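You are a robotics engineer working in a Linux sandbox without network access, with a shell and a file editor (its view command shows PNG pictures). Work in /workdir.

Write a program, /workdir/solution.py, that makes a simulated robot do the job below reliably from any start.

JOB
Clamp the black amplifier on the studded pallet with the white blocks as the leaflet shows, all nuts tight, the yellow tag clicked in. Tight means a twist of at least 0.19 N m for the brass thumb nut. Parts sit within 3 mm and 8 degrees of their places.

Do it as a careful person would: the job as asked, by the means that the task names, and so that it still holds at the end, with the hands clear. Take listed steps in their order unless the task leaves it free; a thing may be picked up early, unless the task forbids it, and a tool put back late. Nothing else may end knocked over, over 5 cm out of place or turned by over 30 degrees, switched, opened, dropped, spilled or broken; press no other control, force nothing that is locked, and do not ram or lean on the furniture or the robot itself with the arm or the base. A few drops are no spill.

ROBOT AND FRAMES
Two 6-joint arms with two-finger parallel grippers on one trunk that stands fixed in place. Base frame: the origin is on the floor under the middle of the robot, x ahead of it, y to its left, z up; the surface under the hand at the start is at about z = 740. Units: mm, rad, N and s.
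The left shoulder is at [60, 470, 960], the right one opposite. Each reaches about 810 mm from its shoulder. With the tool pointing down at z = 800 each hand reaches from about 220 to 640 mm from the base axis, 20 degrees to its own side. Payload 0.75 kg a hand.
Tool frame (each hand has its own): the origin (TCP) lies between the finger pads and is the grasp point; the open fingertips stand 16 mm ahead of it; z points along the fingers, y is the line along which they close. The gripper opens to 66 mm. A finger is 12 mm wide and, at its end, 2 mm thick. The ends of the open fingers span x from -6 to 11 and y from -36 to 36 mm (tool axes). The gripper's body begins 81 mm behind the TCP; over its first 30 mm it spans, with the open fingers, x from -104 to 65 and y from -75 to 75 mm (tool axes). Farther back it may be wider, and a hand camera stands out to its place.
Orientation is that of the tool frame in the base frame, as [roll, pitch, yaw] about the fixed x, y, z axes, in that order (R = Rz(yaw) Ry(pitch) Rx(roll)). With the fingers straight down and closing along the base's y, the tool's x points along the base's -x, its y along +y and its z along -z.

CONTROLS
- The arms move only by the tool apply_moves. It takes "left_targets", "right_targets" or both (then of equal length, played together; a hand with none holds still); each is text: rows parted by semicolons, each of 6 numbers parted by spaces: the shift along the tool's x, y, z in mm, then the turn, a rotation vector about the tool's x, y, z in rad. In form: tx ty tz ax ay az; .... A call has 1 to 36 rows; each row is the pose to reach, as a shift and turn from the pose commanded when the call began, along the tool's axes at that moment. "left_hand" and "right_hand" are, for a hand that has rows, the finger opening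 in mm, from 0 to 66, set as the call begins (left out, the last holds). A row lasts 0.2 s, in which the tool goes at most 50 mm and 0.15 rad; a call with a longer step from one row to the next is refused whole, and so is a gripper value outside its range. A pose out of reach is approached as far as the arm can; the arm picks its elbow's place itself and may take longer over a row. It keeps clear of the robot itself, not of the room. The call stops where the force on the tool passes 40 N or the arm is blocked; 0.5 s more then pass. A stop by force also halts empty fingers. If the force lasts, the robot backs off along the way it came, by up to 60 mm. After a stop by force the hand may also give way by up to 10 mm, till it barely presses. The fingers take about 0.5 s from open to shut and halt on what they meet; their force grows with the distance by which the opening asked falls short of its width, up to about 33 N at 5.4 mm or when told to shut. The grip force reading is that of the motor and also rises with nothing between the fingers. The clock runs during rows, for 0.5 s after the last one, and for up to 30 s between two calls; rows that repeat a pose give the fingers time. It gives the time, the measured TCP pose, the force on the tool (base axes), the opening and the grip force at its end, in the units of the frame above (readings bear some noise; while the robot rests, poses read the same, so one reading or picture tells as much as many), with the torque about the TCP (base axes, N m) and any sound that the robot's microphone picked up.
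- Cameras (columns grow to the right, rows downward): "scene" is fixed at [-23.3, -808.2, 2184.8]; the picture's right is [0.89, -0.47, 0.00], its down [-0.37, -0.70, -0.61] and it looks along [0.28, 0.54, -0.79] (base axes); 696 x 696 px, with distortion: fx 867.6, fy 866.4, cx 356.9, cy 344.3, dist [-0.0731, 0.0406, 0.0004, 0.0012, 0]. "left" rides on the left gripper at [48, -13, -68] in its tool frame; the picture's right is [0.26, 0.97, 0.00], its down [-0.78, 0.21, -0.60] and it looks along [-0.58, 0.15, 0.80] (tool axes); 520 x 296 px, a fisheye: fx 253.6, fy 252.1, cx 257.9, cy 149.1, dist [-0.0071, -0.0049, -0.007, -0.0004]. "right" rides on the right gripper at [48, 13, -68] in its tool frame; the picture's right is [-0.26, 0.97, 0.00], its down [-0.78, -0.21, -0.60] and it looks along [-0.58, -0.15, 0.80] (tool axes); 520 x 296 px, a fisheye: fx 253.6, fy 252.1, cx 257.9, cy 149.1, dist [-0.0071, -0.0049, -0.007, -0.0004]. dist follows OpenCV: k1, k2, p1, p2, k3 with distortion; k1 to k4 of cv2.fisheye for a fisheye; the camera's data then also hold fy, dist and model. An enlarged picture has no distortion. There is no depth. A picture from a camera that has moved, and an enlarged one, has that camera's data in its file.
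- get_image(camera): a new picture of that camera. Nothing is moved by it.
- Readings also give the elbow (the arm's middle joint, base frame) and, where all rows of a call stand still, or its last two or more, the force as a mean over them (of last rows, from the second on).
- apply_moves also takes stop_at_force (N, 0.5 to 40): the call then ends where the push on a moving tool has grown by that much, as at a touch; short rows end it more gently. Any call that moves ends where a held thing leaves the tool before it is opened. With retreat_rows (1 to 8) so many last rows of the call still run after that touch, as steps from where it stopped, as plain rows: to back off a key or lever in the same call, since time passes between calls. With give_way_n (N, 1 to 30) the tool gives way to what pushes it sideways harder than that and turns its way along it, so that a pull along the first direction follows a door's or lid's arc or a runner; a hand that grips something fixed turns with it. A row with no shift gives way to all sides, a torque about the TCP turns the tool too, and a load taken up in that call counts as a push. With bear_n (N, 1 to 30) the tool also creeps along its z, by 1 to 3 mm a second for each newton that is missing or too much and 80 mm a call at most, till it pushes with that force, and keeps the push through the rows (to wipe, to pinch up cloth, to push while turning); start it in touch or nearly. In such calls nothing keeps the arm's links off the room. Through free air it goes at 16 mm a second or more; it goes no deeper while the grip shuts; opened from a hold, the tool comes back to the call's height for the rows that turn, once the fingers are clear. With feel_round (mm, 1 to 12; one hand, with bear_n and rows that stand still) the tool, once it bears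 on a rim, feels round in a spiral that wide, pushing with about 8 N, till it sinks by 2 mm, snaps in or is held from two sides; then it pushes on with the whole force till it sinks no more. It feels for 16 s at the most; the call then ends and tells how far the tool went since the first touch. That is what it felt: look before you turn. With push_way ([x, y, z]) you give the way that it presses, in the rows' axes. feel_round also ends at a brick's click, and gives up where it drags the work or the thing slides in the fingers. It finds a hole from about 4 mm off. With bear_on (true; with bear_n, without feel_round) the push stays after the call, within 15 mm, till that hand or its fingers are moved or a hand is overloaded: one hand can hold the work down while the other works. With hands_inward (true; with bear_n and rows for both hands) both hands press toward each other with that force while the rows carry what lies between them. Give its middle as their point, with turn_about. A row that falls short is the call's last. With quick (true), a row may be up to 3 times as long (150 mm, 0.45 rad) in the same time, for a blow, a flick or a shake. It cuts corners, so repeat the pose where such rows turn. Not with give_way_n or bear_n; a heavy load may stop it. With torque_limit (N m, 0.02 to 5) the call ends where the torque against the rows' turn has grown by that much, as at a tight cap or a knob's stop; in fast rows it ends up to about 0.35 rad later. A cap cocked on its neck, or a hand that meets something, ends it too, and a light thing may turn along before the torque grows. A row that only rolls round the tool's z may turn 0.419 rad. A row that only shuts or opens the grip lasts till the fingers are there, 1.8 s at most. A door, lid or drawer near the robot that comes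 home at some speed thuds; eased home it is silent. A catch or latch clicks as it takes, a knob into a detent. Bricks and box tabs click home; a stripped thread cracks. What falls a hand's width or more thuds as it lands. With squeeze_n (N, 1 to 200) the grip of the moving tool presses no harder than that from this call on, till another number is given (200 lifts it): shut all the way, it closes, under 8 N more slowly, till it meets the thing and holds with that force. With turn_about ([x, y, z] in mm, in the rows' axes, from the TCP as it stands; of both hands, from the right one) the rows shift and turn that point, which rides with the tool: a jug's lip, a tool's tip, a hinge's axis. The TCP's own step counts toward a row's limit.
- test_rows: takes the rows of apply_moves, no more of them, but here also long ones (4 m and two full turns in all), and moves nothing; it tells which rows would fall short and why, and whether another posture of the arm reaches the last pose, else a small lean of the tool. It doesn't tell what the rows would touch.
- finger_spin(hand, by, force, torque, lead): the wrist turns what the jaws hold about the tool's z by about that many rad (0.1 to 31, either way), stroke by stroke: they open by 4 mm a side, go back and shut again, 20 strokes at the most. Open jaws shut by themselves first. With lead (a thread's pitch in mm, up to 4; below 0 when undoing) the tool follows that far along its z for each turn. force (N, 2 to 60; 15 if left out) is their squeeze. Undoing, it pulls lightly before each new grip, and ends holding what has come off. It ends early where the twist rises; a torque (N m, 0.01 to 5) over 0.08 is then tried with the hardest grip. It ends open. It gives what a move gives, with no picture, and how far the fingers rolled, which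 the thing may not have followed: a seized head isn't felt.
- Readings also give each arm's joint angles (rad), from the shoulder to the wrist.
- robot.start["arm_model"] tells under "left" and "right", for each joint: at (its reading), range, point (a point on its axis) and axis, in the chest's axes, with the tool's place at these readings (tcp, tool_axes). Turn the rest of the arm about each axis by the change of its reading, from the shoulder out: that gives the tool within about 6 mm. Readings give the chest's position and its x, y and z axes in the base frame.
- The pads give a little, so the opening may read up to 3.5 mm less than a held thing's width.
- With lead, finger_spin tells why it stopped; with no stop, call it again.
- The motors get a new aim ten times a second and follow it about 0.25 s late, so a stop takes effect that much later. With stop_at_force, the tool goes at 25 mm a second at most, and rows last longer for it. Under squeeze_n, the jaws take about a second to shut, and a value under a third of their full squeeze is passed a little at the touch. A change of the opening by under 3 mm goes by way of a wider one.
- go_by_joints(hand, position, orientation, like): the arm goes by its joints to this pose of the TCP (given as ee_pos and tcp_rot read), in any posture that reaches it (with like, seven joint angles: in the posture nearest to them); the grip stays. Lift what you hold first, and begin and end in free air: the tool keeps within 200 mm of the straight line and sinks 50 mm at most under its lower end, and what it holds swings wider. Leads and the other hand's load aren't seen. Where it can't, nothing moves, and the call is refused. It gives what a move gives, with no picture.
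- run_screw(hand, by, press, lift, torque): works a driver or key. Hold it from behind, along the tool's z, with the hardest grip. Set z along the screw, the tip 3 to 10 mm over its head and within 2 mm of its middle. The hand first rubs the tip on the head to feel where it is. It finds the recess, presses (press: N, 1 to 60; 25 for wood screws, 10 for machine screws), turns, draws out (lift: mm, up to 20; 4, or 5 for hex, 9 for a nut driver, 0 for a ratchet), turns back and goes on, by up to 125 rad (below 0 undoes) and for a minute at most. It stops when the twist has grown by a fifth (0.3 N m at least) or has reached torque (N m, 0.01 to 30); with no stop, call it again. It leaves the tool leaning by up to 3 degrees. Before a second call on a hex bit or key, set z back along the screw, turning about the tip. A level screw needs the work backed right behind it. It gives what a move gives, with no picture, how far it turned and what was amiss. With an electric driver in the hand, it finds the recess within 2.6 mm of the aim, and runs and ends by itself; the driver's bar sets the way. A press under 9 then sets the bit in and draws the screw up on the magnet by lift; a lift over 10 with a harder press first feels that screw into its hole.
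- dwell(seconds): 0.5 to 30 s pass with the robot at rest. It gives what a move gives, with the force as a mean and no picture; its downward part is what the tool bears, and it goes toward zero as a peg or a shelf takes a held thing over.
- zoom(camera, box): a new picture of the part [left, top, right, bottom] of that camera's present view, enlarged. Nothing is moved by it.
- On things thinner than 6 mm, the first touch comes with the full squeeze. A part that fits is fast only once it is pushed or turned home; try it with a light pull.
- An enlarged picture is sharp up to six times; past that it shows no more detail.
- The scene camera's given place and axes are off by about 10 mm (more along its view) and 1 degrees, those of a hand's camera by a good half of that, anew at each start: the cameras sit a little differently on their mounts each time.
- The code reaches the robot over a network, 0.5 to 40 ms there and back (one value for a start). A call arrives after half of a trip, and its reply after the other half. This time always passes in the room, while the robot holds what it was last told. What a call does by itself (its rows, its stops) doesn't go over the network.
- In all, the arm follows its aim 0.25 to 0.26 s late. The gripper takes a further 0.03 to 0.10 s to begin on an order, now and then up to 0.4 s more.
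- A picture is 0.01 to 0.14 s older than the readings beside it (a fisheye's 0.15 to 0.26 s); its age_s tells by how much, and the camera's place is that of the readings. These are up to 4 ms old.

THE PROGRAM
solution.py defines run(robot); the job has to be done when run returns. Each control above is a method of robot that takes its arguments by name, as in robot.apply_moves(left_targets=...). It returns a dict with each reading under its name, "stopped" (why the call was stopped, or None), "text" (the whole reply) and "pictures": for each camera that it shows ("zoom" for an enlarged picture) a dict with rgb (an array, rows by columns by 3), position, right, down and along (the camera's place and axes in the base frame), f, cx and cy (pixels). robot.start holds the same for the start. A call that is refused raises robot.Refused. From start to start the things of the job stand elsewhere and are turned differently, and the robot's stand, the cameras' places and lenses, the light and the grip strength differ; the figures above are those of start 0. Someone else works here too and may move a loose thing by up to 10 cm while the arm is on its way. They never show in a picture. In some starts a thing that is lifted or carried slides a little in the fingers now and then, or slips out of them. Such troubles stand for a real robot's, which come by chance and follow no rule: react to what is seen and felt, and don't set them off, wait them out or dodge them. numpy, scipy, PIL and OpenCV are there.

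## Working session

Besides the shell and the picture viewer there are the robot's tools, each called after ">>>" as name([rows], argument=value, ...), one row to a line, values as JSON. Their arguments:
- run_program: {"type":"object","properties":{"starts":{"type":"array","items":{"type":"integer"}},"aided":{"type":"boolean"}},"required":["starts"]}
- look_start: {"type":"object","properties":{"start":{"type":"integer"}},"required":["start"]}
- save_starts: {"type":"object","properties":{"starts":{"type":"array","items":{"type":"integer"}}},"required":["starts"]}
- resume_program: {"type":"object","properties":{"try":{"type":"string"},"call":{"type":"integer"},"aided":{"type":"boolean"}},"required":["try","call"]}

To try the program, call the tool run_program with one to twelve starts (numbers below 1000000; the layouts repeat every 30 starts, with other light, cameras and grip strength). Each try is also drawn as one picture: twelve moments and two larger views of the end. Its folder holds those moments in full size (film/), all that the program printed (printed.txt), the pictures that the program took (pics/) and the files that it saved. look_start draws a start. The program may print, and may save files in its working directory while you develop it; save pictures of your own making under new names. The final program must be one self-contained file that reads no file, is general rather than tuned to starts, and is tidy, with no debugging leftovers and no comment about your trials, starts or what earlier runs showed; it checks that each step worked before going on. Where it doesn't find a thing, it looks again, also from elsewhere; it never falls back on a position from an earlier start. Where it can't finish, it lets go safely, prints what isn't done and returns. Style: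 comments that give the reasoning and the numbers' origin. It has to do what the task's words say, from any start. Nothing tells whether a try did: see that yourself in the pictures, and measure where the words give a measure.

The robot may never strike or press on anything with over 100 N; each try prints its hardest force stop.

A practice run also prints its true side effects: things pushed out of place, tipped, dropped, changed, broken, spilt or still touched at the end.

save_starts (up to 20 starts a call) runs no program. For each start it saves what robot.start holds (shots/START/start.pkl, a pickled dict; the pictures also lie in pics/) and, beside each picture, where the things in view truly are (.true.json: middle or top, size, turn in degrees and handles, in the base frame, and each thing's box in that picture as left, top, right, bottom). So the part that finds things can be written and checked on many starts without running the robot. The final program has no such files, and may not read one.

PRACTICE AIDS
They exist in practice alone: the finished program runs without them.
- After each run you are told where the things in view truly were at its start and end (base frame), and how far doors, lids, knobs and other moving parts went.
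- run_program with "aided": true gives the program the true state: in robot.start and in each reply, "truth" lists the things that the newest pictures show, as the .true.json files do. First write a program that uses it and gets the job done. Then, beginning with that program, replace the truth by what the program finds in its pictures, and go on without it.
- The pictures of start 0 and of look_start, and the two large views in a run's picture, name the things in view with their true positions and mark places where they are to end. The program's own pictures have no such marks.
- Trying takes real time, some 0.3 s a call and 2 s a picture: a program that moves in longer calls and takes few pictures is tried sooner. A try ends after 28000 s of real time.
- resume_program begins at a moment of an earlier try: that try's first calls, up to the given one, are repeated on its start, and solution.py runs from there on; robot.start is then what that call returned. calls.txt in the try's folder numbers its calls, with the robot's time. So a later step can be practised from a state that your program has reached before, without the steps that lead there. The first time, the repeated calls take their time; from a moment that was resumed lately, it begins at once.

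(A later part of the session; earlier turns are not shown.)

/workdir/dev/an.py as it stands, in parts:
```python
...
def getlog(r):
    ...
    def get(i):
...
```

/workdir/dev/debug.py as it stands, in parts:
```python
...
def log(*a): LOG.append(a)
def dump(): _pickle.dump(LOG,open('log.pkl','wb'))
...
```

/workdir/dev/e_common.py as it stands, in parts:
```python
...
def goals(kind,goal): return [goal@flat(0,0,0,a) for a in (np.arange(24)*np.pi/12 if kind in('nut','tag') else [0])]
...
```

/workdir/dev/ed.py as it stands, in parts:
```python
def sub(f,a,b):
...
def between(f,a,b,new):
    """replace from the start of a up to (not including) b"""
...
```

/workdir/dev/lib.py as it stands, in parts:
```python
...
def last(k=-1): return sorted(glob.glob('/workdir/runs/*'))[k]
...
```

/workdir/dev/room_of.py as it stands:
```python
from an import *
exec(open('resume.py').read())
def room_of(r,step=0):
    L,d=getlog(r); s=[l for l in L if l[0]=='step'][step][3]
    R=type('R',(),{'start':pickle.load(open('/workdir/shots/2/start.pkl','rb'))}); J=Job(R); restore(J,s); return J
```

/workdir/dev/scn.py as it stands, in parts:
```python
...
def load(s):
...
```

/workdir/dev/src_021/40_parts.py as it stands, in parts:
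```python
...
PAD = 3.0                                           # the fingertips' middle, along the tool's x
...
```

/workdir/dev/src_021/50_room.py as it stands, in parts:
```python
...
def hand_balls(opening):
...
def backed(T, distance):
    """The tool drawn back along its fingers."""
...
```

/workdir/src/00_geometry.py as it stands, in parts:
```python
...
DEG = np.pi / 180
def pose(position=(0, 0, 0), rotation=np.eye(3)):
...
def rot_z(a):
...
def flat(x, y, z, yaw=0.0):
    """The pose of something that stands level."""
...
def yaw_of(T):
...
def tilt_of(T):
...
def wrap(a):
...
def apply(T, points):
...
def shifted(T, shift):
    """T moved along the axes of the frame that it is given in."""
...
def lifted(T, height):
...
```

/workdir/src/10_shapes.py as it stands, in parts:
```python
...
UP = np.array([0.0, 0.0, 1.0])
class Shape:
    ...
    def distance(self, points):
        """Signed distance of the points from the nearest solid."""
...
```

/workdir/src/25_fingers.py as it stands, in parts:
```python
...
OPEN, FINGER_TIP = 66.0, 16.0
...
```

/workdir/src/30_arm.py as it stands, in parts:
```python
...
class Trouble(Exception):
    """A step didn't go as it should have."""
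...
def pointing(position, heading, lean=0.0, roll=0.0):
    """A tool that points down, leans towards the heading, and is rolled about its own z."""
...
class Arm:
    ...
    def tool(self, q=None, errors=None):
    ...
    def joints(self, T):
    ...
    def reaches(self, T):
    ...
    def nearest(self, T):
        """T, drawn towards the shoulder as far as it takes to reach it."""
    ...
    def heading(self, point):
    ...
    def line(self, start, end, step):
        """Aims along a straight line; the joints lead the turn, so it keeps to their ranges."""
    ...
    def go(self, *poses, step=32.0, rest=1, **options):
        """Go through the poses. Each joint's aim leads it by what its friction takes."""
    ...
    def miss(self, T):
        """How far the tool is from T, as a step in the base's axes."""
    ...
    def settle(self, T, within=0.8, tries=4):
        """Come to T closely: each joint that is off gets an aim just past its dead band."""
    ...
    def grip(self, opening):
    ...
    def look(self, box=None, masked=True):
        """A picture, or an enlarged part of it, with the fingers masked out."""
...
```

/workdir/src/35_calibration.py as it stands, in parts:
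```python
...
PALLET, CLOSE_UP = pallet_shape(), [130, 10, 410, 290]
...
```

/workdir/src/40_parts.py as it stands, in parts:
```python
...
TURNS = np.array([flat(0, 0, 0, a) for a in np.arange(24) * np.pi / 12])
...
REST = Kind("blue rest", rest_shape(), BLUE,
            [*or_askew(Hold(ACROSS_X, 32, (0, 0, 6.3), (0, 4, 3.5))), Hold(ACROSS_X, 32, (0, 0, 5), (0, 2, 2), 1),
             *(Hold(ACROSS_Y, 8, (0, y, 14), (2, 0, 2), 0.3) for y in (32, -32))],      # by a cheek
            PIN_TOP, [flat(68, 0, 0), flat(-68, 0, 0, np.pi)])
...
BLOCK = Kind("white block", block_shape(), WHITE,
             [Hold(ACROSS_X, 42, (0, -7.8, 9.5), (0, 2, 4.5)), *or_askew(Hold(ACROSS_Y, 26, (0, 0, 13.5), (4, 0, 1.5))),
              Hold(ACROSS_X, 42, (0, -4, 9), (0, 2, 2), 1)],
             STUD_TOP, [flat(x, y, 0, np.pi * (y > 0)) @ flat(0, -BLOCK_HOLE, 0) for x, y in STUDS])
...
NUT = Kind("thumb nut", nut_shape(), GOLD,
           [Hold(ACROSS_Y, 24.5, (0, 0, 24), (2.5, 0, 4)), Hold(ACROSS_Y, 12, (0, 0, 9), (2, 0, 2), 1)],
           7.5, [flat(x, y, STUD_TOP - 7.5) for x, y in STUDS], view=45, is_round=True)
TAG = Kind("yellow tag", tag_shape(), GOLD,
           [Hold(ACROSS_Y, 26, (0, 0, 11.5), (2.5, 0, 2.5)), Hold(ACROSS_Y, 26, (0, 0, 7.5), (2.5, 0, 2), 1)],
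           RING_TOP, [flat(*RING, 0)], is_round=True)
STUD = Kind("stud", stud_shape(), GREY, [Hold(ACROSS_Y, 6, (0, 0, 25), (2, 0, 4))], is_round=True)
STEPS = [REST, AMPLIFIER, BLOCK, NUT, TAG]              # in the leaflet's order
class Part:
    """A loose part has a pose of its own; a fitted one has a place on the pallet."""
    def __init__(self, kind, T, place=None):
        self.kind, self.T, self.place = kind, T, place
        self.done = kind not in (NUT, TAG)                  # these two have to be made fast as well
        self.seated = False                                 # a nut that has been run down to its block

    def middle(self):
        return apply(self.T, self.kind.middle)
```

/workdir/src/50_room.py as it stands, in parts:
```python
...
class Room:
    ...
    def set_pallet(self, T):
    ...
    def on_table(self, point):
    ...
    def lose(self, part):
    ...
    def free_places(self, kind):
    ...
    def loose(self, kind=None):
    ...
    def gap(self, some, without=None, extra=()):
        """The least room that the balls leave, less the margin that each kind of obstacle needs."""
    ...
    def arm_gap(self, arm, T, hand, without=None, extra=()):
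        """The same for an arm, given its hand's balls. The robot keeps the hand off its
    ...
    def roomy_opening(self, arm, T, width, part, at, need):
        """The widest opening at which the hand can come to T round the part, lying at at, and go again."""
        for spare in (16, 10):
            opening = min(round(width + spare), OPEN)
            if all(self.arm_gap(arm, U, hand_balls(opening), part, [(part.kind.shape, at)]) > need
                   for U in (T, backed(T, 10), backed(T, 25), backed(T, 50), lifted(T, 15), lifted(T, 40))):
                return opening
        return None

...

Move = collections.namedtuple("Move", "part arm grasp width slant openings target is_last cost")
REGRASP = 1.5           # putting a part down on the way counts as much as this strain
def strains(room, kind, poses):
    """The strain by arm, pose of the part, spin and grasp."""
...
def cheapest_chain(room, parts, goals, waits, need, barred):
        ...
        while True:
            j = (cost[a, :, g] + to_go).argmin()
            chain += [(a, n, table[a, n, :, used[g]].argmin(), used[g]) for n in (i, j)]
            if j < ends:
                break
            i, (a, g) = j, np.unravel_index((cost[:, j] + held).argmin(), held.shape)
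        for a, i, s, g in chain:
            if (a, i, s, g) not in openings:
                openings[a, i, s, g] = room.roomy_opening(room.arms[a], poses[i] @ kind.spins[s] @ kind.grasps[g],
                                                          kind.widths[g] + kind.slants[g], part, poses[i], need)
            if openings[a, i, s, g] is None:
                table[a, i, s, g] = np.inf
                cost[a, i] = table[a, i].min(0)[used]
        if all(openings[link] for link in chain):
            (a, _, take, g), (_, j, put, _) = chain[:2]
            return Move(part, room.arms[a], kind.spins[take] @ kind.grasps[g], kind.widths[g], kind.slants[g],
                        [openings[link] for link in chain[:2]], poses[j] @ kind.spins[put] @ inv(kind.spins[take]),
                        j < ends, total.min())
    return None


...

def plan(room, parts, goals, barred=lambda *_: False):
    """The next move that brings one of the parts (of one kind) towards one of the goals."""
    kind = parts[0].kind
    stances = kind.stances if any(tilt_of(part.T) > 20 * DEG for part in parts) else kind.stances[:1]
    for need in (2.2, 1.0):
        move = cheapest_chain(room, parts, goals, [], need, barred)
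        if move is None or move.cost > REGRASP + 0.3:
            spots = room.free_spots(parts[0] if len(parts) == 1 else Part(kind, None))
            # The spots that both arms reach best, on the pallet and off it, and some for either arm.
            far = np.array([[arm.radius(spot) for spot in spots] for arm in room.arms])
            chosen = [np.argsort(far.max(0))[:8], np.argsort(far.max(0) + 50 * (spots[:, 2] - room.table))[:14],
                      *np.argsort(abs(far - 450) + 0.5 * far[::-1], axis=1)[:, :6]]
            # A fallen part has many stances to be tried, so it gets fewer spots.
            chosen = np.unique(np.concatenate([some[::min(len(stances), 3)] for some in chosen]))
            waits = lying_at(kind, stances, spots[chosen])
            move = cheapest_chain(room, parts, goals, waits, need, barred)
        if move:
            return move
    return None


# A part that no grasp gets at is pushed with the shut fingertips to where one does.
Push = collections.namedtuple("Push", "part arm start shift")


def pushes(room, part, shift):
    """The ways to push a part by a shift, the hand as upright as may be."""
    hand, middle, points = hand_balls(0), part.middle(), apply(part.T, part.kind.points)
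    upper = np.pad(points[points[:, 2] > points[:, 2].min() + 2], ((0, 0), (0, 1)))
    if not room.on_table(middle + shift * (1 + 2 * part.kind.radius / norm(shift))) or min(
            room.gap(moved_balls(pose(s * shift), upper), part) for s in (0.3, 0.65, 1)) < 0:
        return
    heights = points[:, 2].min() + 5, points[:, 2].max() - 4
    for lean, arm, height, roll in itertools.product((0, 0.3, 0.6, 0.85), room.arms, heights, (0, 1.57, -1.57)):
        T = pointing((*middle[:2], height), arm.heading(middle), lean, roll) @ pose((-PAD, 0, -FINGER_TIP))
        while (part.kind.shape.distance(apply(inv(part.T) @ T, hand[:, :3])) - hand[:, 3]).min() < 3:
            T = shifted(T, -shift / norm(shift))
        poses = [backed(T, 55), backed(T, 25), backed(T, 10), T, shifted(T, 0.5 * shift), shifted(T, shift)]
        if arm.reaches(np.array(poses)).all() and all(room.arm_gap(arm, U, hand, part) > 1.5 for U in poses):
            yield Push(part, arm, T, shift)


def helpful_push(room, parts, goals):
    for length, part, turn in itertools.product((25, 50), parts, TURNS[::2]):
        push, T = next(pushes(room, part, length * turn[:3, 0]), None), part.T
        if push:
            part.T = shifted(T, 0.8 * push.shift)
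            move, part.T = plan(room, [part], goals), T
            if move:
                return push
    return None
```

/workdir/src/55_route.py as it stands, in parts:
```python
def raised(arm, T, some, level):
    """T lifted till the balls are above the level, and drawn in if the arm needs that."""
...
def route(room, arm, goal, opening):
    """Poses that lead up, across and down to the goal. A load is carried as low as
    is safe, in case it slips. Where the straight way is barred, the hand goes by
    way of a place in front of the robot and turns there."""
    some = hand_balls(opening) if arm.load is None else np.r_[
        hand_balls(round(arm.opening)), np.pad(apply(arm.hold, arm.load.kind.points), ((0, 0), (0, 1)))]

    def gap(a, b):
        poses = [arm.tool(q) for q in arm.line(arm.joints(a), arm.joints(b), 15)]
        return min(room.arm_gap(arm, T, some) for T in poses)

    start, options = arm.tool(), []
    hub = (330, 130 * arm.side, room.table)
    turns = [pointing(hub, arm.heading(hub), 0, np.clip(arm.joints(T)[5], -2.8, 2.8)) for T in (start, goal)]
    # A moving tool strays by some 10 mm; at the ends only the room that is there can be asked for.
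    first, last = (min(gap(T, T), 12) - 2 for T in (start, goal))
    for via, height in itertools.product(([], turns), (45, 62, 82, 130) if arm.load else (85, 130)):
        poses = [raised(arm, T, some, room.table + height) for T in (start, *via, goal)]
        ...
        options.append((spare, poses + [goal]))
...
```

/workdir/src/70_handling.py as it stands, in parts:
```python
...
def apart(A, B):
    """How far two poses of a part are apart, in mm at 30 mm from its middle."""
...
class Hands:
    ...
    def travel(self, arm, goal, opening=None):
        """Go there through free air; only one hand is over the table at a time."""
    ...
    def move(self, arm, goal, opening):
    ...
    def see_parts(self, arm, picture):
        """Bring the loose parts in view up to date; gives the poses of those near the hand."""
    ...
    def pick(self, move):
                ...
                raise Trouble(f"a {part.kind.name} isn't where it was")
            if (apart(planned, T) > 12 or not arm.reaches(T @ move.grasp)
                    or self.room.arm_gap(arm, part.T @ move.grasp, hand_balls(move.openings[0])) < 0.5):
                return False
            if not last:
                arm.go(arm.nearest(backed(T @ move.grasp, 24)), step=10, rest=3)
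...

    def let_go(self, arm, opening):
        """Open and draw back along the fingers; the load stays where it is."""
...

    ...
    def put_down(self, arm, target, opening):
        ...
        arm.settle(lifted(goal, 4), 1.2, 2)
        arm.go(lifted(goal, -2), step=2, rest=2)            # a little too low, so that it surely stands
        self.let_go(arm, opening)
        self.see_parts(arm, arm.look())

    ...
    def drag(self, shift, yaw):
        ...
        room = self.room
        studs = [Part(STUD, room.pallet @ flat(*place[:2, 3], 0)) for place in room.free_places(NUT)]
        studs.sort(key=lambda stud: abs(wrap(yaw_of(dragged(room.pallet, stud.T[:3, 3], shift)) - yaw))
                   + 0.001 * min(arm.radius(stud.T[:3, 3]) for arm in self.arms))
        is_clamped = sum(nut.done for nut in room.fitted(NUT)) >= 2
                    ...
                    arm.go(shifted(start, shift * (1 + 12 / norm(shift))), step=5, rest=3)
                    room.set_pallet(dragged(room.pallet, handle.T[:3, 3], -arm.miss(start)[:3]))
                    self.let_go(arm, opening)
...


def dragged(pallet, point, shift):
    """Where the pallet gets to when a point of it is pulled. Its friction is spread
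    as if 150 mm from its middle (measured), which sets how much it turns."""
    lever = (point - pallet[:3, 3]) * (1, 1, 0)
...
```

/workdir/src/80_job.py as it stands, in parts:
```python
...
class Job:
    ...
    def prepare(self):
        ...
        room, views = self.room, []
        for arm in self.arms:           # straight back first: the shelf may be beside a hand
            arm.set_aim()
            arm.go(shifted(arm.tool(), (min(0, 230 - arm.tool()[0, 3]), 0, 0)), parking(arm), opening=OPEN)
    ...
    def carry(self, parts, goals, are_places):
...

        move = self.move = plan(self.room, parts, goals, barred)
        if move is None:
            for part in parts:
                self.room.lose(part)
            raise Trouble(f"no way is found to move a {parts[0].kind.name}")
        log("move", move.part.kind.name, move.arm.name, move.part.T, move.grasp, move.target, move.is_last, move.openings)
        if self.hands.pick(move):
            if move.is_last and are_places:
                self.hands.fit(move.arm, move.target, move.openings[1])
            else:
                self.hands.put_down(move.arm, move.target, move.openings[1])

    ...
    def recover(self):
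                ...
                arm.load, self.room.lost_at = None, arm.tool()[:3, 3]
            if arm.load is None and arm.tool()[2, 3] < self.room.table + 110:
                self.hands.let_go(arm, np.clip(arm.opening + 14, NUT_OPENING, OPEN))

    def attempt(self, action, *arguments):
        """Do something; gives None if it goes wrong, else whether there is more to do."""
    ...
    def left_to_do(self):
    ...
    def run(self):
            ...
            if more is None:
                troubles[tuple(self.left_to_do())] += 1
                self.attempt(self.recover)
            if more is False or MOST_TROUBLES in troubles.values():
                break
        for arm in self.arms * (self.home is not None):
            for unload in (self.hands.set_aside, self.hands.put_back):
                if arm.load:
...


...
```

View /workdir/dev/a.png

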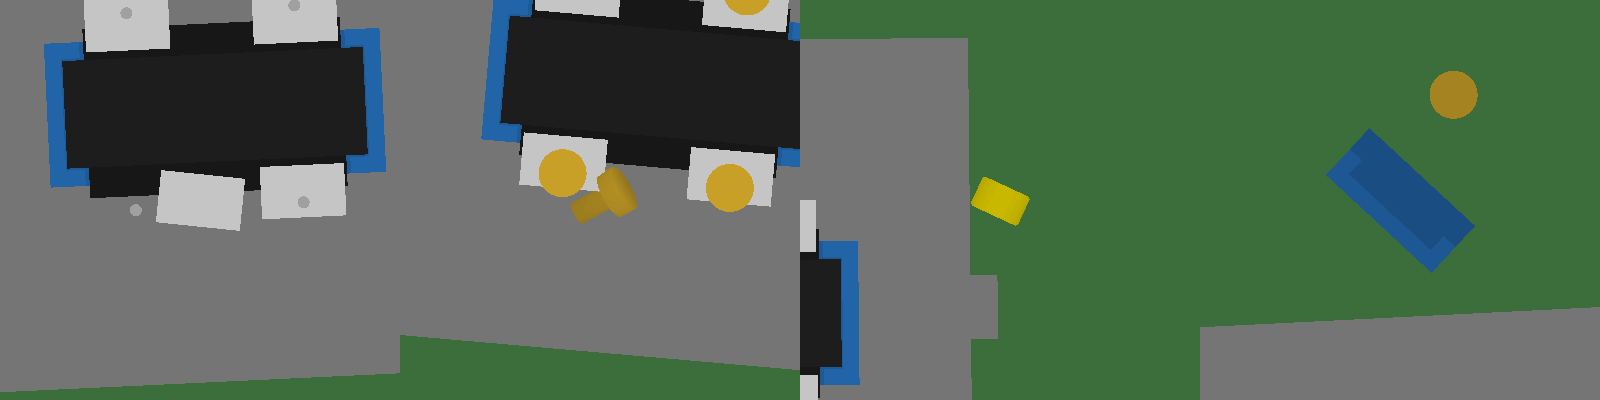

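```bash
cd /workdir/dev; cat > /tmp/e.py <<'EOF'
from ed import *
sub('50_room.py','''        """The widest opening at which the hand can come to T round the part, lying at at, and go again."""
        for spare in (16, 10):''','''        """The widest opening at which the hand can come to T round the part, lying at at, and go again.
        A need below zero is for a part that is hemmed in: the fingers may then brush its neighbours."""
        for spare in (16, 10) if need >= 0 else (5,):''')
sub('50_room.py','''Move = collections.namedtuple("Move", "part arm grasp width slant openings target is_last cost")''',
'''Move = collections.namedtuple("Move", "part arm grasp width slant openings target is_last cost need")''')
sub('50_room.py','''                openings[a, i, s, g] = room.roomy_opening(room.arms[a], poses[i] @ kind.spins[s] @ kind.grasps[g],
                                                          kind.widths[g] + kind.slants[g], part, poses[i], need)
''','''                openings[a, i, s, g] = room.roomy_opening(
                    room.arms[a], poses[i] @ kind.spins[s] @ kind.grasps[g], kind.widths[g] + kind.slants[g],
                    part, poses[i], need if i < first else max(need, 1))
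''')
sub('50_room.py','''j < ends, total.min())''','''j < ends, total.min(), need)''')
sub('50_room.py','''def plan(room, parts, goals, barred=lambda *_: False):
    """The next move that brings one of the parts (of one kind) towards one of the goals."""''',
'''def plan(room, parts, goals, barred=lambda *_: False, needs=(2.2, 1.0, -0.5, -3)):
    """The next move that brings one of the parts (of one kind) towards one of the goals,
    with as much room for the fingers as can be had."""''')
sub('50_room.py','''    for need in (2.2, 1.0):
''','''    for need in needs:
''')
sub('50_room.py','''            # The spots that both arms reach best,''','''            for stop in (stop for part in parts for stop in part.stops):        # or it might go round in circles
                spots = spots[norm((spots - stop)[:, :2], axis=1) > 18]
            # The spots that both arms reach best,''')
sub('50_room.py','''plan(room, [part], goals), T''','''plan(room, [part], goals, needs=[2.2]), T''')
sub('40_parts.py','''        self.seated = False                                 # a nut that has been run down to its block
''','''        self.seated = False                                 # a nut that has been run down to its block
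        self.stops = []                                     # where it has been put down on its way
''')
sub('70_handling.py','''            if (apart(planned, T) > 12 or not arm.reaches(T @ move.grasp)
                    or self.room.arm_gap(arm, part.T @ move.grasp, hand_balls(move.openings[0])) < 0.5):
                return False
''','''            gap = self.room.arm_gap(arm, part.T @ move.grasp, hand_balls(move.openings[0]))
            if apart(planned, T) > 12 or not arm.reaches(T @ move.grasp) or gap < min(move.need, 1) - 0.5:
                return False
''')
sub('70_handling.py','''        arm.go(lifted(goal, -2), step=2, rest=2)            # a little too low, so that it surely stands
''','''        arm.go(lifted(goal, -2), step=2, rest=2)            # a little too low, so that it surely stands
        arm.load.stops.append(apply(target, arm.load.kind.middle))
''')
EOF
PYTHONPATH=. python /tmp/e.py; cat > /tmp/d.py <<'EOF'
from room_of import *
import time
for r,step,kind in (('029_start155',12,BLOCK),('029_start163',24,NUT),('029_start174',26,TAG),('029_start160',6,REST)):
    J=room_of(r,step); room=J.room
    parts=room.loose(kind); goals=[room.pallet@p for p in room.free_places(kind)]
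    t=time.time(); m=plan(room,parts,goals); print(r,kind.name,len(parts),'plan',m and (m.need,m.openings,m.cost,m.is_last,m.width),round(time.time()-t,1))
    for part in parts:
        print('  at',part.middle().round(),'tilt',round(tilt_of(part.T)/DEG))
        for L in (25,50):
            print('   ',L,[ (i*30,p.arm.name[0],round(np.arccos(-p.start[2,2])/DEG),round(apply(p.start,(PAD,0,FINGER_TIP))[2]-room.table)) for i,turn in enumerate(TURNS[::2]) for p in [next(pushes(room,part,L*turn[:3,0]),None)] if p])
    t=time.time(); p=helpful_push(room,parts,goals); print('  push',p and (p.arm.name,p.shift.round(),p.start[:3,3].round()),round(time.time()-t,1))
EOF
PYTHONPATH=.:$PYTHONPATH timeout 550 python /tmp/d.py
```

```text
029_start155 white block 1 plan (-3, [47, 58], np.float32(0.010828247), np.True_, np.int64(42)) 13.1
  at [356. 119. 761.] tilt 0
    25 []
    50 []
  push None 2.7
029_start163 thumb nut 1 plan None 7.8
  at [318.  29. 764.] tilt 73
    25 []
    50 []
  push None 1.1
029_start174 yellow tag 1 plan (-0.5, [31, 42], np.float32(3.6244268), np.False_, np.int64(26)) 7.3
  at [ 424. -153.  752.] tilt 90
    25 [(0, 'r', 0, 5), (180, 'r', 0, 5), (210, 'r', 0, 22), (240, 'r', 0, 22), (270, 'r', 0, 22), (300, 'r', 0, 22), (330, 'r', 0, 22)]
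    50 [(0, 'r', 0, 5), (210, 'r', 0, 22), (240, 'r', 0, 22), (270, 'r', 0, 22), (300, 'r', 0, 22), (330, 'r', 0, 22)]
  push ('right', array([-22., -12.,   0.]), array([ 444., -140.,  777.])) 7.3
029_start160 blue rest 1 plan None 0.7
  at [584.  70. 749.] tilt 0
    25 [(0, 'l', 17, 5), (30, 'l', 17, 5), (60, 'l', 34, 5), (90, 'l', 34, 5), (120, 'l', 34, 5), (150, 'l', 34, 5), (240, 'l', 17, 5), (270, 'l', 17, 5), (300, 'l', 17, 14), (330, 'l', 34, 5)]
    50 [(30, 'l', 17, 14), (60, 'l', 34, 5), (90, 'l', 34, 5), (270, 'l', 34, 5), (330, 'l', 34, 5)]
  push None 6.6
```

```bash
cd /workdir/dev; cat > /tmp/d.py <<'EOF'
from room_of import *
J=room_of('029_start160',6); room=J.room; arm=room.arms[0]
part=room.loose(REST)[0]; h=arm.heading(part.middle()); print(arm.errors[:6].round(3), 'rel yaw',wrap(yaw_of(part.T)-h)/DEG)
for kind in STEPS:
    print(kind.name)
    for rel in range(0,360,15) if not kind.is_round else [0]:
        best=0
        for r in range(590,760,5):
            T=flat(*(arm.shoulder[:2]+r*np.array([np.cos(h),np.sin(h)])),room.table,h+rel*DEG)
            if np.isfinite(strains(room,kind,np.array([T]))[0]).any(): best=r
        print(rel,best,end='; ')
    print()
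for r in ('029_start160',):
    L,d=getlog(r); print(d)
print([ (p.kind.name,p.middle().round()) for p in room.parts], room.pallet[:3,3], room.front, room.right, room.left)
EOF
PYTHONPATH=.:$PYTHONPATH timeout 550 python /tmp/d.py
```

```text
[-0.01  0.01 -0.01  0.05 -0.03 -0.01] rel yaw 174.55486102423617
blue rest
0 710; 15 720; 30 715; 45 695; 60 705; 75 725; 90 725; 105 725; 120 725; 135 705; 150 685; 165 660; 180 630; 195 660; 210 685; 225 705; 240 725; 255 725; 270 725; 285 725; 300 705; 315 695; 330 715; 345 720; 
black amplifier
0 725; 15 730; 30 705; 45 675; 60 635; 75 605; 90 595; 105 605; 120 635; 135 675; 150 705; 165 730; 180 725; 195 730; 210 705; 225 675; 240 635; 255 605; 270 595; 285 605; 300 635; 315 675; 330 705; 345 730; 
white block
0 730; 15 730; 30 730; 45 720; 60 705; 75 725; 90 720; 105 725; 120 705; 135 720; 150 730; 165 730; 180 730; 195 730; 210 730; 225 720; 240 710; 255 735; 270 735; 285 735; 300 710; 315 720; 330 730; 345 730; 
thumb nut
0 740; 
yellow tag
0 730; 
/workdir/runs/029_start160
[('black amplifier', array([585., 332., 754.])), ('yellow tag', array([431., 304., 748.])), ('white block', array([ 494., -252.,  749.])), ('thumb nut', array([ 596., -265.,  754.])), ('white block', array([ 333., -221.,  749.])), ('white block', array([ 415., -271.,  749.])), ('white block', array([ 663., -224.,  749.])), ('thumb nut', array([ 570., -194.,  754.])), ('thumb nut', array([ 643., -116.,  754.])), ('blue rest', array([384., 159., 761.])), ('thumb nut', array([636.,  44., 754.])), ('blue rest', array([584.,  70., 749.]))] [387.1   91.06 751.86] 256.0 -339.0 438.0
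```

```bash
cd /workdir/dev; cat > /tmp/d.py <<'EOF'
from room_of import *
r='029_start163'
J=room_of(r,24); room=J.room
part=room.loose(NUT)[0]; print(part.T.round(2), part.middle(), room.table)
print('gap',room.gap(np.pad(apply(part.T,NUT.points),((0,0),(0,1))),part))
L,d=getlog(r); n=-1; k=0
for l in L:
    if l[0]=='step': n+=1
    if l[0]=='look':
        k+=1
        if n==23: last=(k,l)
k,l=last; print(k)
for t in l[7] or []:
    if 'nut' in str(t.get('name','')) or 'block' in str(t.get('name','')): print({a:b for a,b in t.items() if a!='box'})
cv2.imwrite('a.png',cv2.resize(l[5]['rgb'][...,::-1],None,fx=2,fy=2))
print([(p.kind.name,p.middle().round(1)) for p in room.parts])
EOF
PYTHONPATH=.:$PYTHONPATH timeout 550 python /tmp/d.py
```

```text
[[ -0.14  -0.88   0.46 311.7 ]
 [  0.26  -0.48  -0.84  40.33]
 [  0.95   0.     0.3  759.36]
 [  0.     0.     0.     1.  ]] [318.12  28.5  763.56] 741.7761556461438
gap -3.7753380523633027
142
{'name': 'white clamp block', 'centre': [330.0, -35.0, 761.0], 'size': [42.0, 26.0, 18.0], 'yaw': -96.0, 'tilt': 0, 'foot_top_z': [752.0, 770.0]}
{'name': 'white clamp block', 'centre': [339.0, 49.0, 761.0], 'size': [42.0, 26.0, 18.0], 'yaw': -96.0, 'tilt': 0, 'foot_top_z': [752.0, 770.0]}
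{'name': 'white clamp block', 'centre': [426.0, 40.0, 761.0], 'size': [42.0, 26.0, 18.0], 'yaw': 84.0, 'tilt': 0, 'foot_top_z': [752.0, 770.0]}
{'name': 'white clamp block', 'centre': [418.0, -43.0, 761.0], 'size': [42.0, 26.0, 18.0], 'yaw': 85.0, 'tilt': 0, 'foot_top_z': [752.0, 770.0]}
{'name': 'brass thumb nut', 'centre': [311.0, 29.0, 762.0], 'size': [25.0, 25.0, 29.0], 'yaw': 29.0, 'tilt': 73, 'foot_top_z': [743.0, 781.0]}
{'name': 'brass thumb nut', 'centre': [325.0, -35.0, 784.0], 'size': [25.0, 25.0, 29.0], 'yaw': 80.0, 'tilt': 0, 'foot_top_z': [770.0, 799.0]}
{'name': 'brass thumb nut', 'centre': [333.0, 49.0, 784.0], 'size': [25.0, 25.0, 29.0], 'yaw': 21.0, 'tilt': 0, 'foot_top_z': [770.0, 799.0]}
{'name': 'brass thumb nut', 'centre': [423.0, -44.0, 784.0], 'size': [25.0, 25.0, 29.0], 'yaw': 22.0, 'tilt': 0, 'foot_top_z': [770.0, 799.0]}
[('yellow tag', array([675.5, 250.7, 750.1])), ('blue rest', array([383.1,  69.1, 762.9])), ('blue rest', array([371.2, -66.4, 762.9])), ('black amplifier', array([377.2,   1.3, 775.8])), ('white block', array([417.1, -44.4, 762.5])), ('white block', array([329.9, -36.7, 762.5])), ('white block', array([337.3,  47. , 762.5])), ('white block', array([424.5,  39.3, 762.5])), ('thumb nut', array([318.1,  28.5, 763.6])), ('thumb nut', array([324.4, -36.2, 786.4])), ('thumb nut', array([422.6, -44.8, 786.3])), ('thumb nut', array([331.8,  47.5, 786.4]))]
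```

View /workdir/dev/a.png

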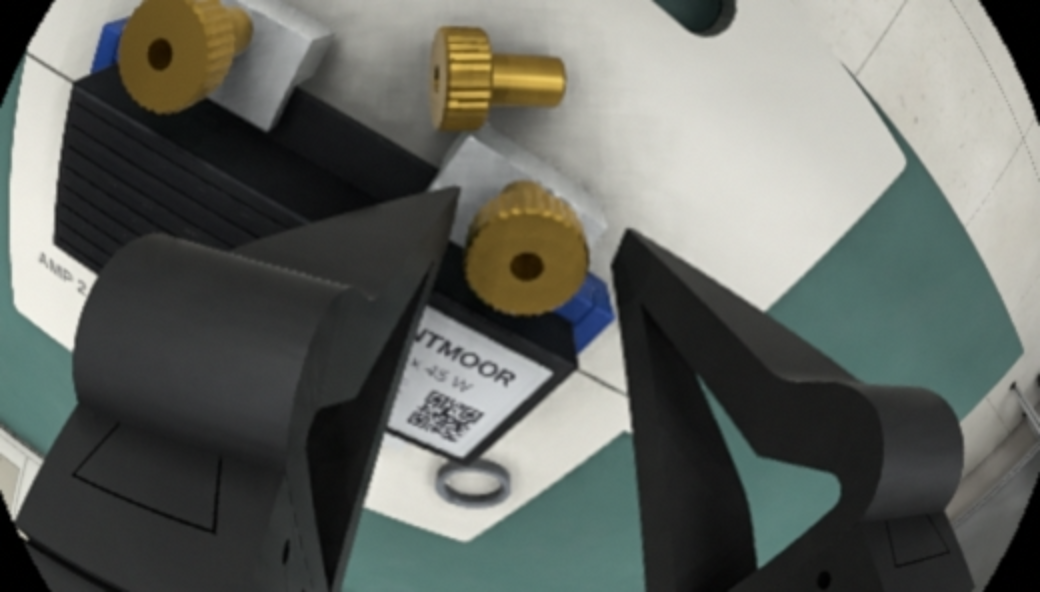

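```bash
cd /workdir/dev; cat > /tmp/e.py <<'EOF'
from ed import *
between('50_room.py','# A part that no grasp gets at is pushed',None,'''# A part that no grasp gets at is pushed with the shut fingertips to where one does.
Push = collections.namedtuple("Push", "part arm start shift outcome")


def dragged(T, point, shift, radius):
    """Where a flat thing gets to when a point of it is moved. Its friction acts as if at
    three quarters of its radius (measured on the pallet), which sets how much it turns."""
    lever = (point - T[:3, 3]) * (1, 1, 0)
    turn = rot_z(np.cross(lever, shift)[2] / ((0.75 * radius) ** 2 + lever @ lever))
    return pose(T[:3, 3] + shift + lever - turn @ lever, turn @ T[:3, :3])


def pushes(room, part, shift, aside):
    """The ways to push a part by a shift, on a line so far beside its middle; upright hands first."""
    kind, hand, way = part.kind, hand_balls(0), shift / norm(shift)
    point, heights = part.middle() + aside * np.cross(UP, way), apply(part.T, kind.points)[:, 2]
    path = [dragged(part.T, point, s * shift, kind.radius) for s in (0, 0.4, 0.8, 1.1)]
    gaps = [room.gap(np.pad(apply(T, kind.points[heights > heights.min() + 2]), ((0, 0), (0, 1))), part) for T in path]
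    if gaps[-1] < 0 or min(gaps) < min(gaps[0], 0) - 1 or not room.on_table(path[-1][:3, 3] + kind.radius * way):
        return
    for lean, arm, height, roll in itertools.product(
            (0, 0.3, 0.6, 0.85), room.arms, (heights.min() + 5, heights.max() - 4), (0, 1.57, -1.57)):
        T = inside = pointing((*point[:2], height), arm.heading(point), lean, roll) @ pose((-PAD, 0, -FINGER_TIP))
        while (kind.shape.distance(apply(inv(part.T) @ T, hand[:, :3])) - hand[:, 3]).min() < 4:
            T = shifted(T, -way)
        poses = np.array([backed(T, 55), backed(T, 25), backed(T, 10), T, shifted(T, shift / 2), shifted(T, shift)])
        if (norm(T - inside) > 6 and arm.reaches(poses).all()
                and all(room.arm_gap(arm, U, hand, part) > 1.5 for U in poses)):
            yield Push(part, arm, T, shift, path[2])


def helpful_push(room, parts, goals):
    """The short push, if there is one, after which a part is easiest to move."""
    for length, part in itertools.product((28, 55), parts):
        options, T = [], part.T
        for turn, aside in itertools.product(TURNS[::2], (0, 0.6, -0.6)):
            for push in itertools.islice(pushes(room, part, length * turn[:3, 0], aside * part.kind.radius), 1):
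                part.T = push.outcome
                move, part.T = plan(room, [part], goals, needs=[2.2]), T
                options += [(move.cost + abs(aside), push)] if move else []
        if options:
            return min(options, key=lambda option: option[0])[1]
    return None


''')
between('70_handling.py','\n\ndef dragged(pallet, point, shift):',None,'')
sub('70_handling.py','''        studs.sort(key=lambda stud: abs(wrap(yaw_of(dragged(room.pallet, stud.T[:3, 3], shift)) - yaw))''',
'''        studs.sort(key=lambda stud: abs(wrap(yaw_of(dragged(room.pallet, stud.T[:3, 3], shift, PALLET.extent)) - yaw))''')
sub('70_handling.py','''-arm.miss(start)[:3]))''','''-arm.miss(start)[:3], PALLET.extent))''')
EOF
PYTHONPATH=. python /tmp/e.py; sed -n 15,25p ../src/10_shapes.py; cat > /tmp/d.py <<'EOF'
from room_of import *
import time
print(PALLET.extent)
for r,step,kind in (('029_start155',12,BLOCK),('029_start163',24,NUT),('029_start174',26,TAG),('029_start160',6,REST)):
    J=room_of(r,step); room=J.room
    parts=room.loose(kind); goals=[room.pallet@p for p in room.free_places(kind)]
    t=time.time(); p=helpful_push(room,parts,goals); print(r,'  push',p and (p.arm.name,p.shift.round(),p.start[:3,3].round(),round(np.arccos(-p.start[2,2])/DEG),(p.outcome[:3,3]-p.part.T[:3,3]).round(),round(yaw_of(p.outcome@inv(p.part.T))/DEG)),round(time.time()-t,1))
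EOF
PYTHONPATH=.:$PYTHONPATH timeout 550 python /tmp/d.py
```

```text
    def __init__(self, boxes=(), cylinders=(), outline=(LIGHT, 1), pitch=2.0):
        self.boxes = np.array(boxes, float).reshape(-1, 2, 3)           # low, high corner
        self.cylinders = np.array(cylinders, float).reshape(-1, 5)      # x, y, r, low z, high z
        self.outline, self.pitch = outline, pitch
        # No point of it is farther from its origin than this.
        self.extent = max([norm(abs(box).max(0)) for box in self.boxes]
                          + [np.hypot(np.hypot(x, y) + r, high) for x, y, r, _, high in self.cylinders])
        # A row: point, the normals of the two faces that meet there, mark, outline sign.
        self.samples = np.zeros((0, 11))
        self.sides = []

196.24729297496054
029_start155   push None 9.4
029_start163   push ('left', array([-28.,   0.,   0.]), array([334.,  16., 791.]), 0, array([-7., -1.,  0.]), -39) 12.9
029_start174   push ('right', array([-28.,   0.,   0.]), array([ 455., -151.,  760.]), 0, array([-20.,   3.,   0.]), -23) 32.3
029_start160   push ('left', array([ 0., 55.,  0.]), array([554.,  24., 760.]), 34, array([-6., 28.,  0.]), -41) 28.3
```

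```bash
cd /workdir/dev; cat > /tmp/e.py <<'EOF'
from ed import *
between('50_room.py','def dragged(T, point, shift, radius):','def pushes(','''def dragged(middle, radius, point, shift):
    """The motion of a flat thing when a point of it is shifted. Its friction acts as if at
    three quarters of its radius (measured on the pallet), which sets how much it turns."""
    lever = (point - middle) * (1, 1, 0)
    turn = rot_z(np.cross(lever, shift)[2] / ((0.75 * radius) ** 2 + lever @ lever))
    return pose(point + shift - turn @ point, turn)


''')
sub('50_room.py','[dragged(part.T, point, s * shift, kind.radius) for s','[dragged(part.middle(), kind.radius, point, s * shift) @ part.T for s')
sub('70_handling.py','''        studs = [Part(STUD, room.pallet @ flat(*place[:2, 3], 0)) for place in room.free_places(NUT)]
        studs.sort(key=lambda stud: abs(wrap(yaw_of(dragged(room.pallet, stud.T[:3, 3], shift, PALLET.extent)) - yaw))
''','''
        def pulled(handle, by):
            return dragged(room.pallet[:3, 3], PALLET.extent, handle.T[:3, 3], by) @ room.pallet

        studs = [Part(STUD, room.pallet @ flat(*place[:2, 3], 0)) for place in room.free_places(NUT)]
        studs.sort(key=lambda stud: abs(wrap(yaw_of(pulled(stud, shift)) - yaw))
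''')
sub('70_handling.py','''room.set_pallet(dragged(room.pallet, handle.T[:3, 3], -arm.miss(start)[:3], PALLET.extent))''','''room.set_pallet(pulled(handle, -arm.miss(start)[:3]))''')
sub('70_handling.py','''    def let_go(self, arm, opening):''','''    def push(self, push):
        """Push a part, and look for it anew."""
        arm, part, planned = push.arm, push.part, push.part.T
        self.travel(arm, backed(push.start, 55), 30)
        T = self.see_parts(arm, arm.look()).get(part)
        if T is not None and apart(planned, T) > 5:
            return
        self.room.lose(part)
        if T is not None:
            start = shifted(push.start, apply(T, part.kind.middle) - apply(planned, part.kind.middle))
            arm.grip(0)
            arm.go(start, step=8)
            arm.settle(start, 1.2, 2)
            arm.go(shifted(start, push.shift), step=4, rest=2)
            arm.go(shifted(start, 0.8 * push.shift), arm.nearest(backed(shifted(start, 0.8 * push.shift), 50)), step=8)

    def let_go(self, arm, opening):''')
between('80_job.py','''        if move is None:
            for part in parts:''','''        log("move"''','''        if move is None:
            push = helpful_push(self.room, parts, goals)
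            if push:
                log("note", "push", push.part.kind.name, push.arm.name, push.shift.round(), push.start[:3, 3].round())
                return self.hands.push(push)
            for part in parts:
                self.room.lose(part)
            raise Trouble(f"no way is found to move a {parts[0].kind.name}")
''')
EOF
PYTHONPATH=. python /tmp/e.py; cat > /tmp/d.py <<'EOF'
from room_of import *
r='029_start170'
L,d=getlog(r); n=-1
for i,l in enumerate(L):
    if l[0]=='step': n+=1
    if n in (31,32) and l[0] in('route','move','trouble'):
        if l[0]=='route': print(n,'route',l[1],round(l[2],1),l[3],[(T[:3,3].round(),round(np.arccos(-T[2,2])/DEG)) for T in l[4]])
        elif l[0]=='move': print(n,'move',l[1],l[2],l[3][:3,3].round(),l[5][:3,3].round())
        else: print(n,l)
    if n==32 and l[0]=='step': last=[m for m in L[:i] if m[0]=='play'][-1]
    if n==32 and l[0]=='route': rt=l; break
J=room_of(r,32); room=J.room
arm=[a for a in J.arms if a.name==last[1]][0]; arm.q=last[3]; print(arm.name,arm.tool().round(2),arm.q.round(2),room.front,room.right)
pickle.dump((last,rt),open('/tmp/c.pkl','wb'))
some=hand_balls(60)
pts=[arm.tool()]+rt[4]
for a,b in zip(pts,pts[1:]):
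    print([round(room.arm_gap(arm,arm.tool(q),some)) for q in arm.line(arm.joints(a),arm.joints(b),15)])
EOF
PYTHONPATH=.:$PYTHONPATH timeout 550 python /tmp/d.py
```

```text
31 move thumb nut right [ 429. -198.  769.] [ 407. -230.  746.]
31 route right -4.6 4 [(array([429., -67., 842.]), 1), (array([ 478., -227.,  844.]), 52), (array([ 478., -227.,  799.]), 52)]
31 route right 0.6 6 [(array([ 440., -206.,  826.]), 53), (array([ 330., -130.,  836.]), 0), (array([ 330., -130.,  836.]), 0), (array([ 407., -230.,  822.]), 55), (array([ 407., -230.,  784.]), 55)]
32 move thumb nut right [ 411. -226.  746.] [377. 178. 740.]
32 route right -12.7 4 [(array([ 410., -270.,  886.]), 56), (array([ 330., -130.,  886.]), 0), (array([ 330., -130.,  886.]), 0), (array([ 412., -170.,  885.]), 28), (array([ 412., -170.,  812.]), 28)]
right [[   0.02   -1.      0.    410.37]
 [  -0.56   -0.01    0.83 -269.83]
 [  -0.83   -0.02   -0.56  787.04]
 [   0.      0.      0.      1.  ]] [ 0.12  0.62  2.07  1.35  1.   -2.62] 253.0 -396.0
[13, 13, 13, 13, 13, 13, 13, 13]
[14, 9, 4, 0, -1, 3, 11, 21, 31, 42, 55, 67, 67, 67, 67, 67, 67, 67, 67, 67, 67, 67, 67, 67]
[67, 67, 67, 67, 67, 67, 67, 67, 67, 67, 67, 67, 67, 67, 67, 67, 67, 67]
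[67, 67, 67, 67, 67, 67, 67, 67, 67, 67]
[67, 67, 67, 59, 45]
```

```bash
cd /workdir/dev; cat > /tmp/e.py <<'EOF'
from ed import *
sub('55_route.py','''    way of a place in front of the robot and turns there."""''','''    way of a place in front of the robot and turns there, if need be only there."""''')
sub('55_route.py','''    # A moving tool strays''','''    near = [shifted(T, (hub - T[:3, 3]) * (0.6, 0.6, 0)) for T in (start, goal)]
    wide = [T for T in (near[0], *turns, near[1]) if arm.reaches(raised(arm, T, some, room.table + 85))]
    # A moving tool strays''')
sub('55_route.py','''itertools.product(([], turns), (45''','''itertools.product(([], turns, wide), (45''')
sub('80_job.py','''            if arm.load is None and arm.tool()[2, 3] < self.room.table + 110:
''','''            here, behind = (self.room.arm_gap(arm, backed(arm.tool(), back), hand_balls(round(arm.opening)))
                            for back in (0, 50))
            if arm.load is None and here < min(behind, 30):
''')
sub('80_job.py','''                troubles[tuple(self.left_to_do())] += 1
                self.attempt(self.recover)
''','''                troubles[tuple(self.left_to_do())] += 1
                self.attempt(self.recover)
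''')
sub('80_job.py','''        for arm in self.arms:
            if arm.load and arm.grip(0) and''','''        for arm in self.arms * (self.home is not None):
            if arm.load and arm.grip(0) and''')
EOF
PYTHONPATH=. python /tmp/e.py; cat > /tmp/d.py <<'EOF'
from room_of import *
last,rt=pickle.load(open('/tmp/c.pkl','rb'))
J=room_of('029_start170',32); room=J.room
arm=[a for a in J.arms if a.name==last[1]][0]; arm.q=last[3]; arm.opening=40
import an
def lg(*a): print(a[:4],[(T[:3,3].round(),round(np.arccos(-T[2,2])/DEG)) for T in a[4]])
route.__globals__['log']=lg
route(room,arm,rt[4][-1],40)
print([room.arm_gap(arm,backed(arm.tool(),b),hand_balls(40)) for b in (0,50)])
EOF
PYTHONPATH=.:$PYTHONPATH timeout 550 python /tmp/d.py; cat mock.py | head -80
```

```text
('route', 'right', np.float64(2.780607191206819), 5) [(array([ 410., -270.,  841.]), 56), (array([ 362., -186.,  841.]), 56), (array([ 330., -130.,  841.]), 0), (array([ 330., -130.,  841.]), 0), (array([ 363., -146.,  840.]), 28), (array([ 412., -170.,  840.]), 28), (array([ 412., -170.,  812.]), 28)]
[np.float64(12.836232008703917), np.float64(-24.597814482824504)]
# the real Hands and Job code on a kinematic robot with perfect sight
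from lay import *
import debug,traceback
FEET={10:(709,-9,1),11:(727,78,3),12:(652,-3,-1),13:(700,-99,0),16:(703,105,-6),22:(712,-69,6),9:(697,39,1),14:(709,-180,-5)}
G=globals()
class Robot:
    class Refused(Exception): pass
    def __init__(s,room,seed):
        s.room=room; s.clock=0; s.cmd={}; s.open={'left':66,'right':66}; s.width=0; s.turn=0; s.notes=[]; s.snap=False; s.worst=99; s.calls=0
        s.arm={a.name:a for a in room.arms}; rng=np.random.default_rng(seed)
        for a in room.arms:
            a.robot=s; a.errors[:6]=rng.normal(0,1.5*DEG,6); a.q=a.joints(parking(a)); a.aim=a.q-a.sag(a.q); s.cmd[a.name]=a.aim.copy(); a.opening=66
    def reply(s,stopped=None,text='',twist=0):
        r=dict(stopped=stopped,text=text,clock=s.clock)
        for n,a in s.arm.items():
            q=s.cmd[n]+a.sag(s.cmd[n])
            r[n+'_joint angles']=np.insert(q*a.mirror,2,0); r[n+'_gripper_width']=s.open[n]; r[n+'_ft_torque']=[0,0,twist]
        return r
    def go_by_joints(s,hand,position,orientation,like):
        s.cmd[hand]=np.delete(like,2)*s.arm[hand].mirror; s.clock+=2; return s.reply()
    def apply_moves(s,**k):
        n='left' if 'left_targets' in k else 'right'; a=s.arm[n]; s.calls+=1
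        rows=np.array([[float(v) for v in r.split()] for r in k[n+'_targets'].split(';')]); assert 1<=len(rows)<=36
        T0=forward(a.shoulder,s.cmd[n]); prev=np.eye(4); text=''; stopped=None; twist=0
        if n+'_hand' in k: s.open[n]=max(k[n+'_hand'],s.width) if k[n+'_hand']<1 else k[n+'_hand']
        for r in rows:
            M=motion(r); st=step_of(inv(prev)@M); prev=M
            only=norm(st[:5])<0.02
            if norm(st[:3])>50 or norm(st[3:])>(0.419 if only else 0.15): raise s.Refused(f'step {st}')
            q=inverse(a.shoulder,T0@M); before=s.cmd[n]
            if norm(forward(a.shoulder,q)-T0@M)>0.5: text='out of reach'; s.notes.append('OUT')
            if abs(q-before).max()>0.6: s.notes.append(f'JUMP{abs(q-before).argmax()}')
            s.cmd[n]=q; s.clock+=0.2
            if only and s.open[n]<25 and a.load is None and s.width>20:
                s.turn+=q[5]-before[5]; twist=0.09+0.63*max(0,s.turn-6.9*2*np.pi)
                if 'torque_limit' in k and twist>0.17: stopped='torque'; s.turn=6.9*2*np.pi+0.05; break
            if s.free:
                hand=hand_balls(round(s.open[n])); T=a.tool(q+a.sag(q))
                g=s.room.arm_gap(a,T,hand)
                if g<-2.5: s.notes.append(f'gap{g:.0f}')
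        s.clock+=0.6
        if s.snap: text='heard: snap'; s.snap=False
        return s.reply(stopped,text,twist)
    free=False
class F: pass
def fit_fake(picture,shape,T,*a):
    f=F(); f.T=T; f.good=f.sure=True; f.share=1; return f
import lib
lib.fit_in_room=fit_fake
def look(s,*a,**k): s.robot.clock+=1; return None
Arm.look=look
Hands.see_load=lambda s,arm,p:True
Hands.see_pallet=lambda s,p:s.room.pallet
Hands.see_parts=lambda s,arm,p:{x:x.T for x in s.room.loose()}
def search(s): raise SystemExit
Hands.search=search
_close=Hands.close_on
def close_on(s,arm,T,width,slant=0):
    arm.robot.width=width-0.5+0.6*slant; _close(s,arm,T,width,slant)
Hands.close_on=close_on
_tight=Hands.tighten
def tighten(s,nut):
    s.arms[0].robot.turn=0; _tight(s,nut); s.arms[0].robot.notes.append('T')
Hands.tighten=tighten
_press=Arm.press
def press(s,force):
    s.robot.snap=s.load is None; return s.play([s.aim]*3)
Arm.press=press
_move=Hands.move
def move(s,arm,goal,opening):
    arm.robot.free=True
    try: _move(s,arm,goal,opening)
    finally: arm.robot.free=False
Hands.move=move
_pick=Hands.pick
def pick(s,m):
    s.arms[0].robot.notes.append(f"{'~' if m.slant else ''}{m.part.kind.name.split()[-1][0]}{m.arm.name[0].upper()}{180-tilt_of(m.part.T@m.grasp)/DEG:.0f}/{180-tilt_of(m.target@m.grasp)/DEG:.0f}{'' if m.is_last else '>'}"); return _pick(s,m)
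Hands.pick=pick
_drag=Hands.drag
def drag(s,shift,yaw):
```

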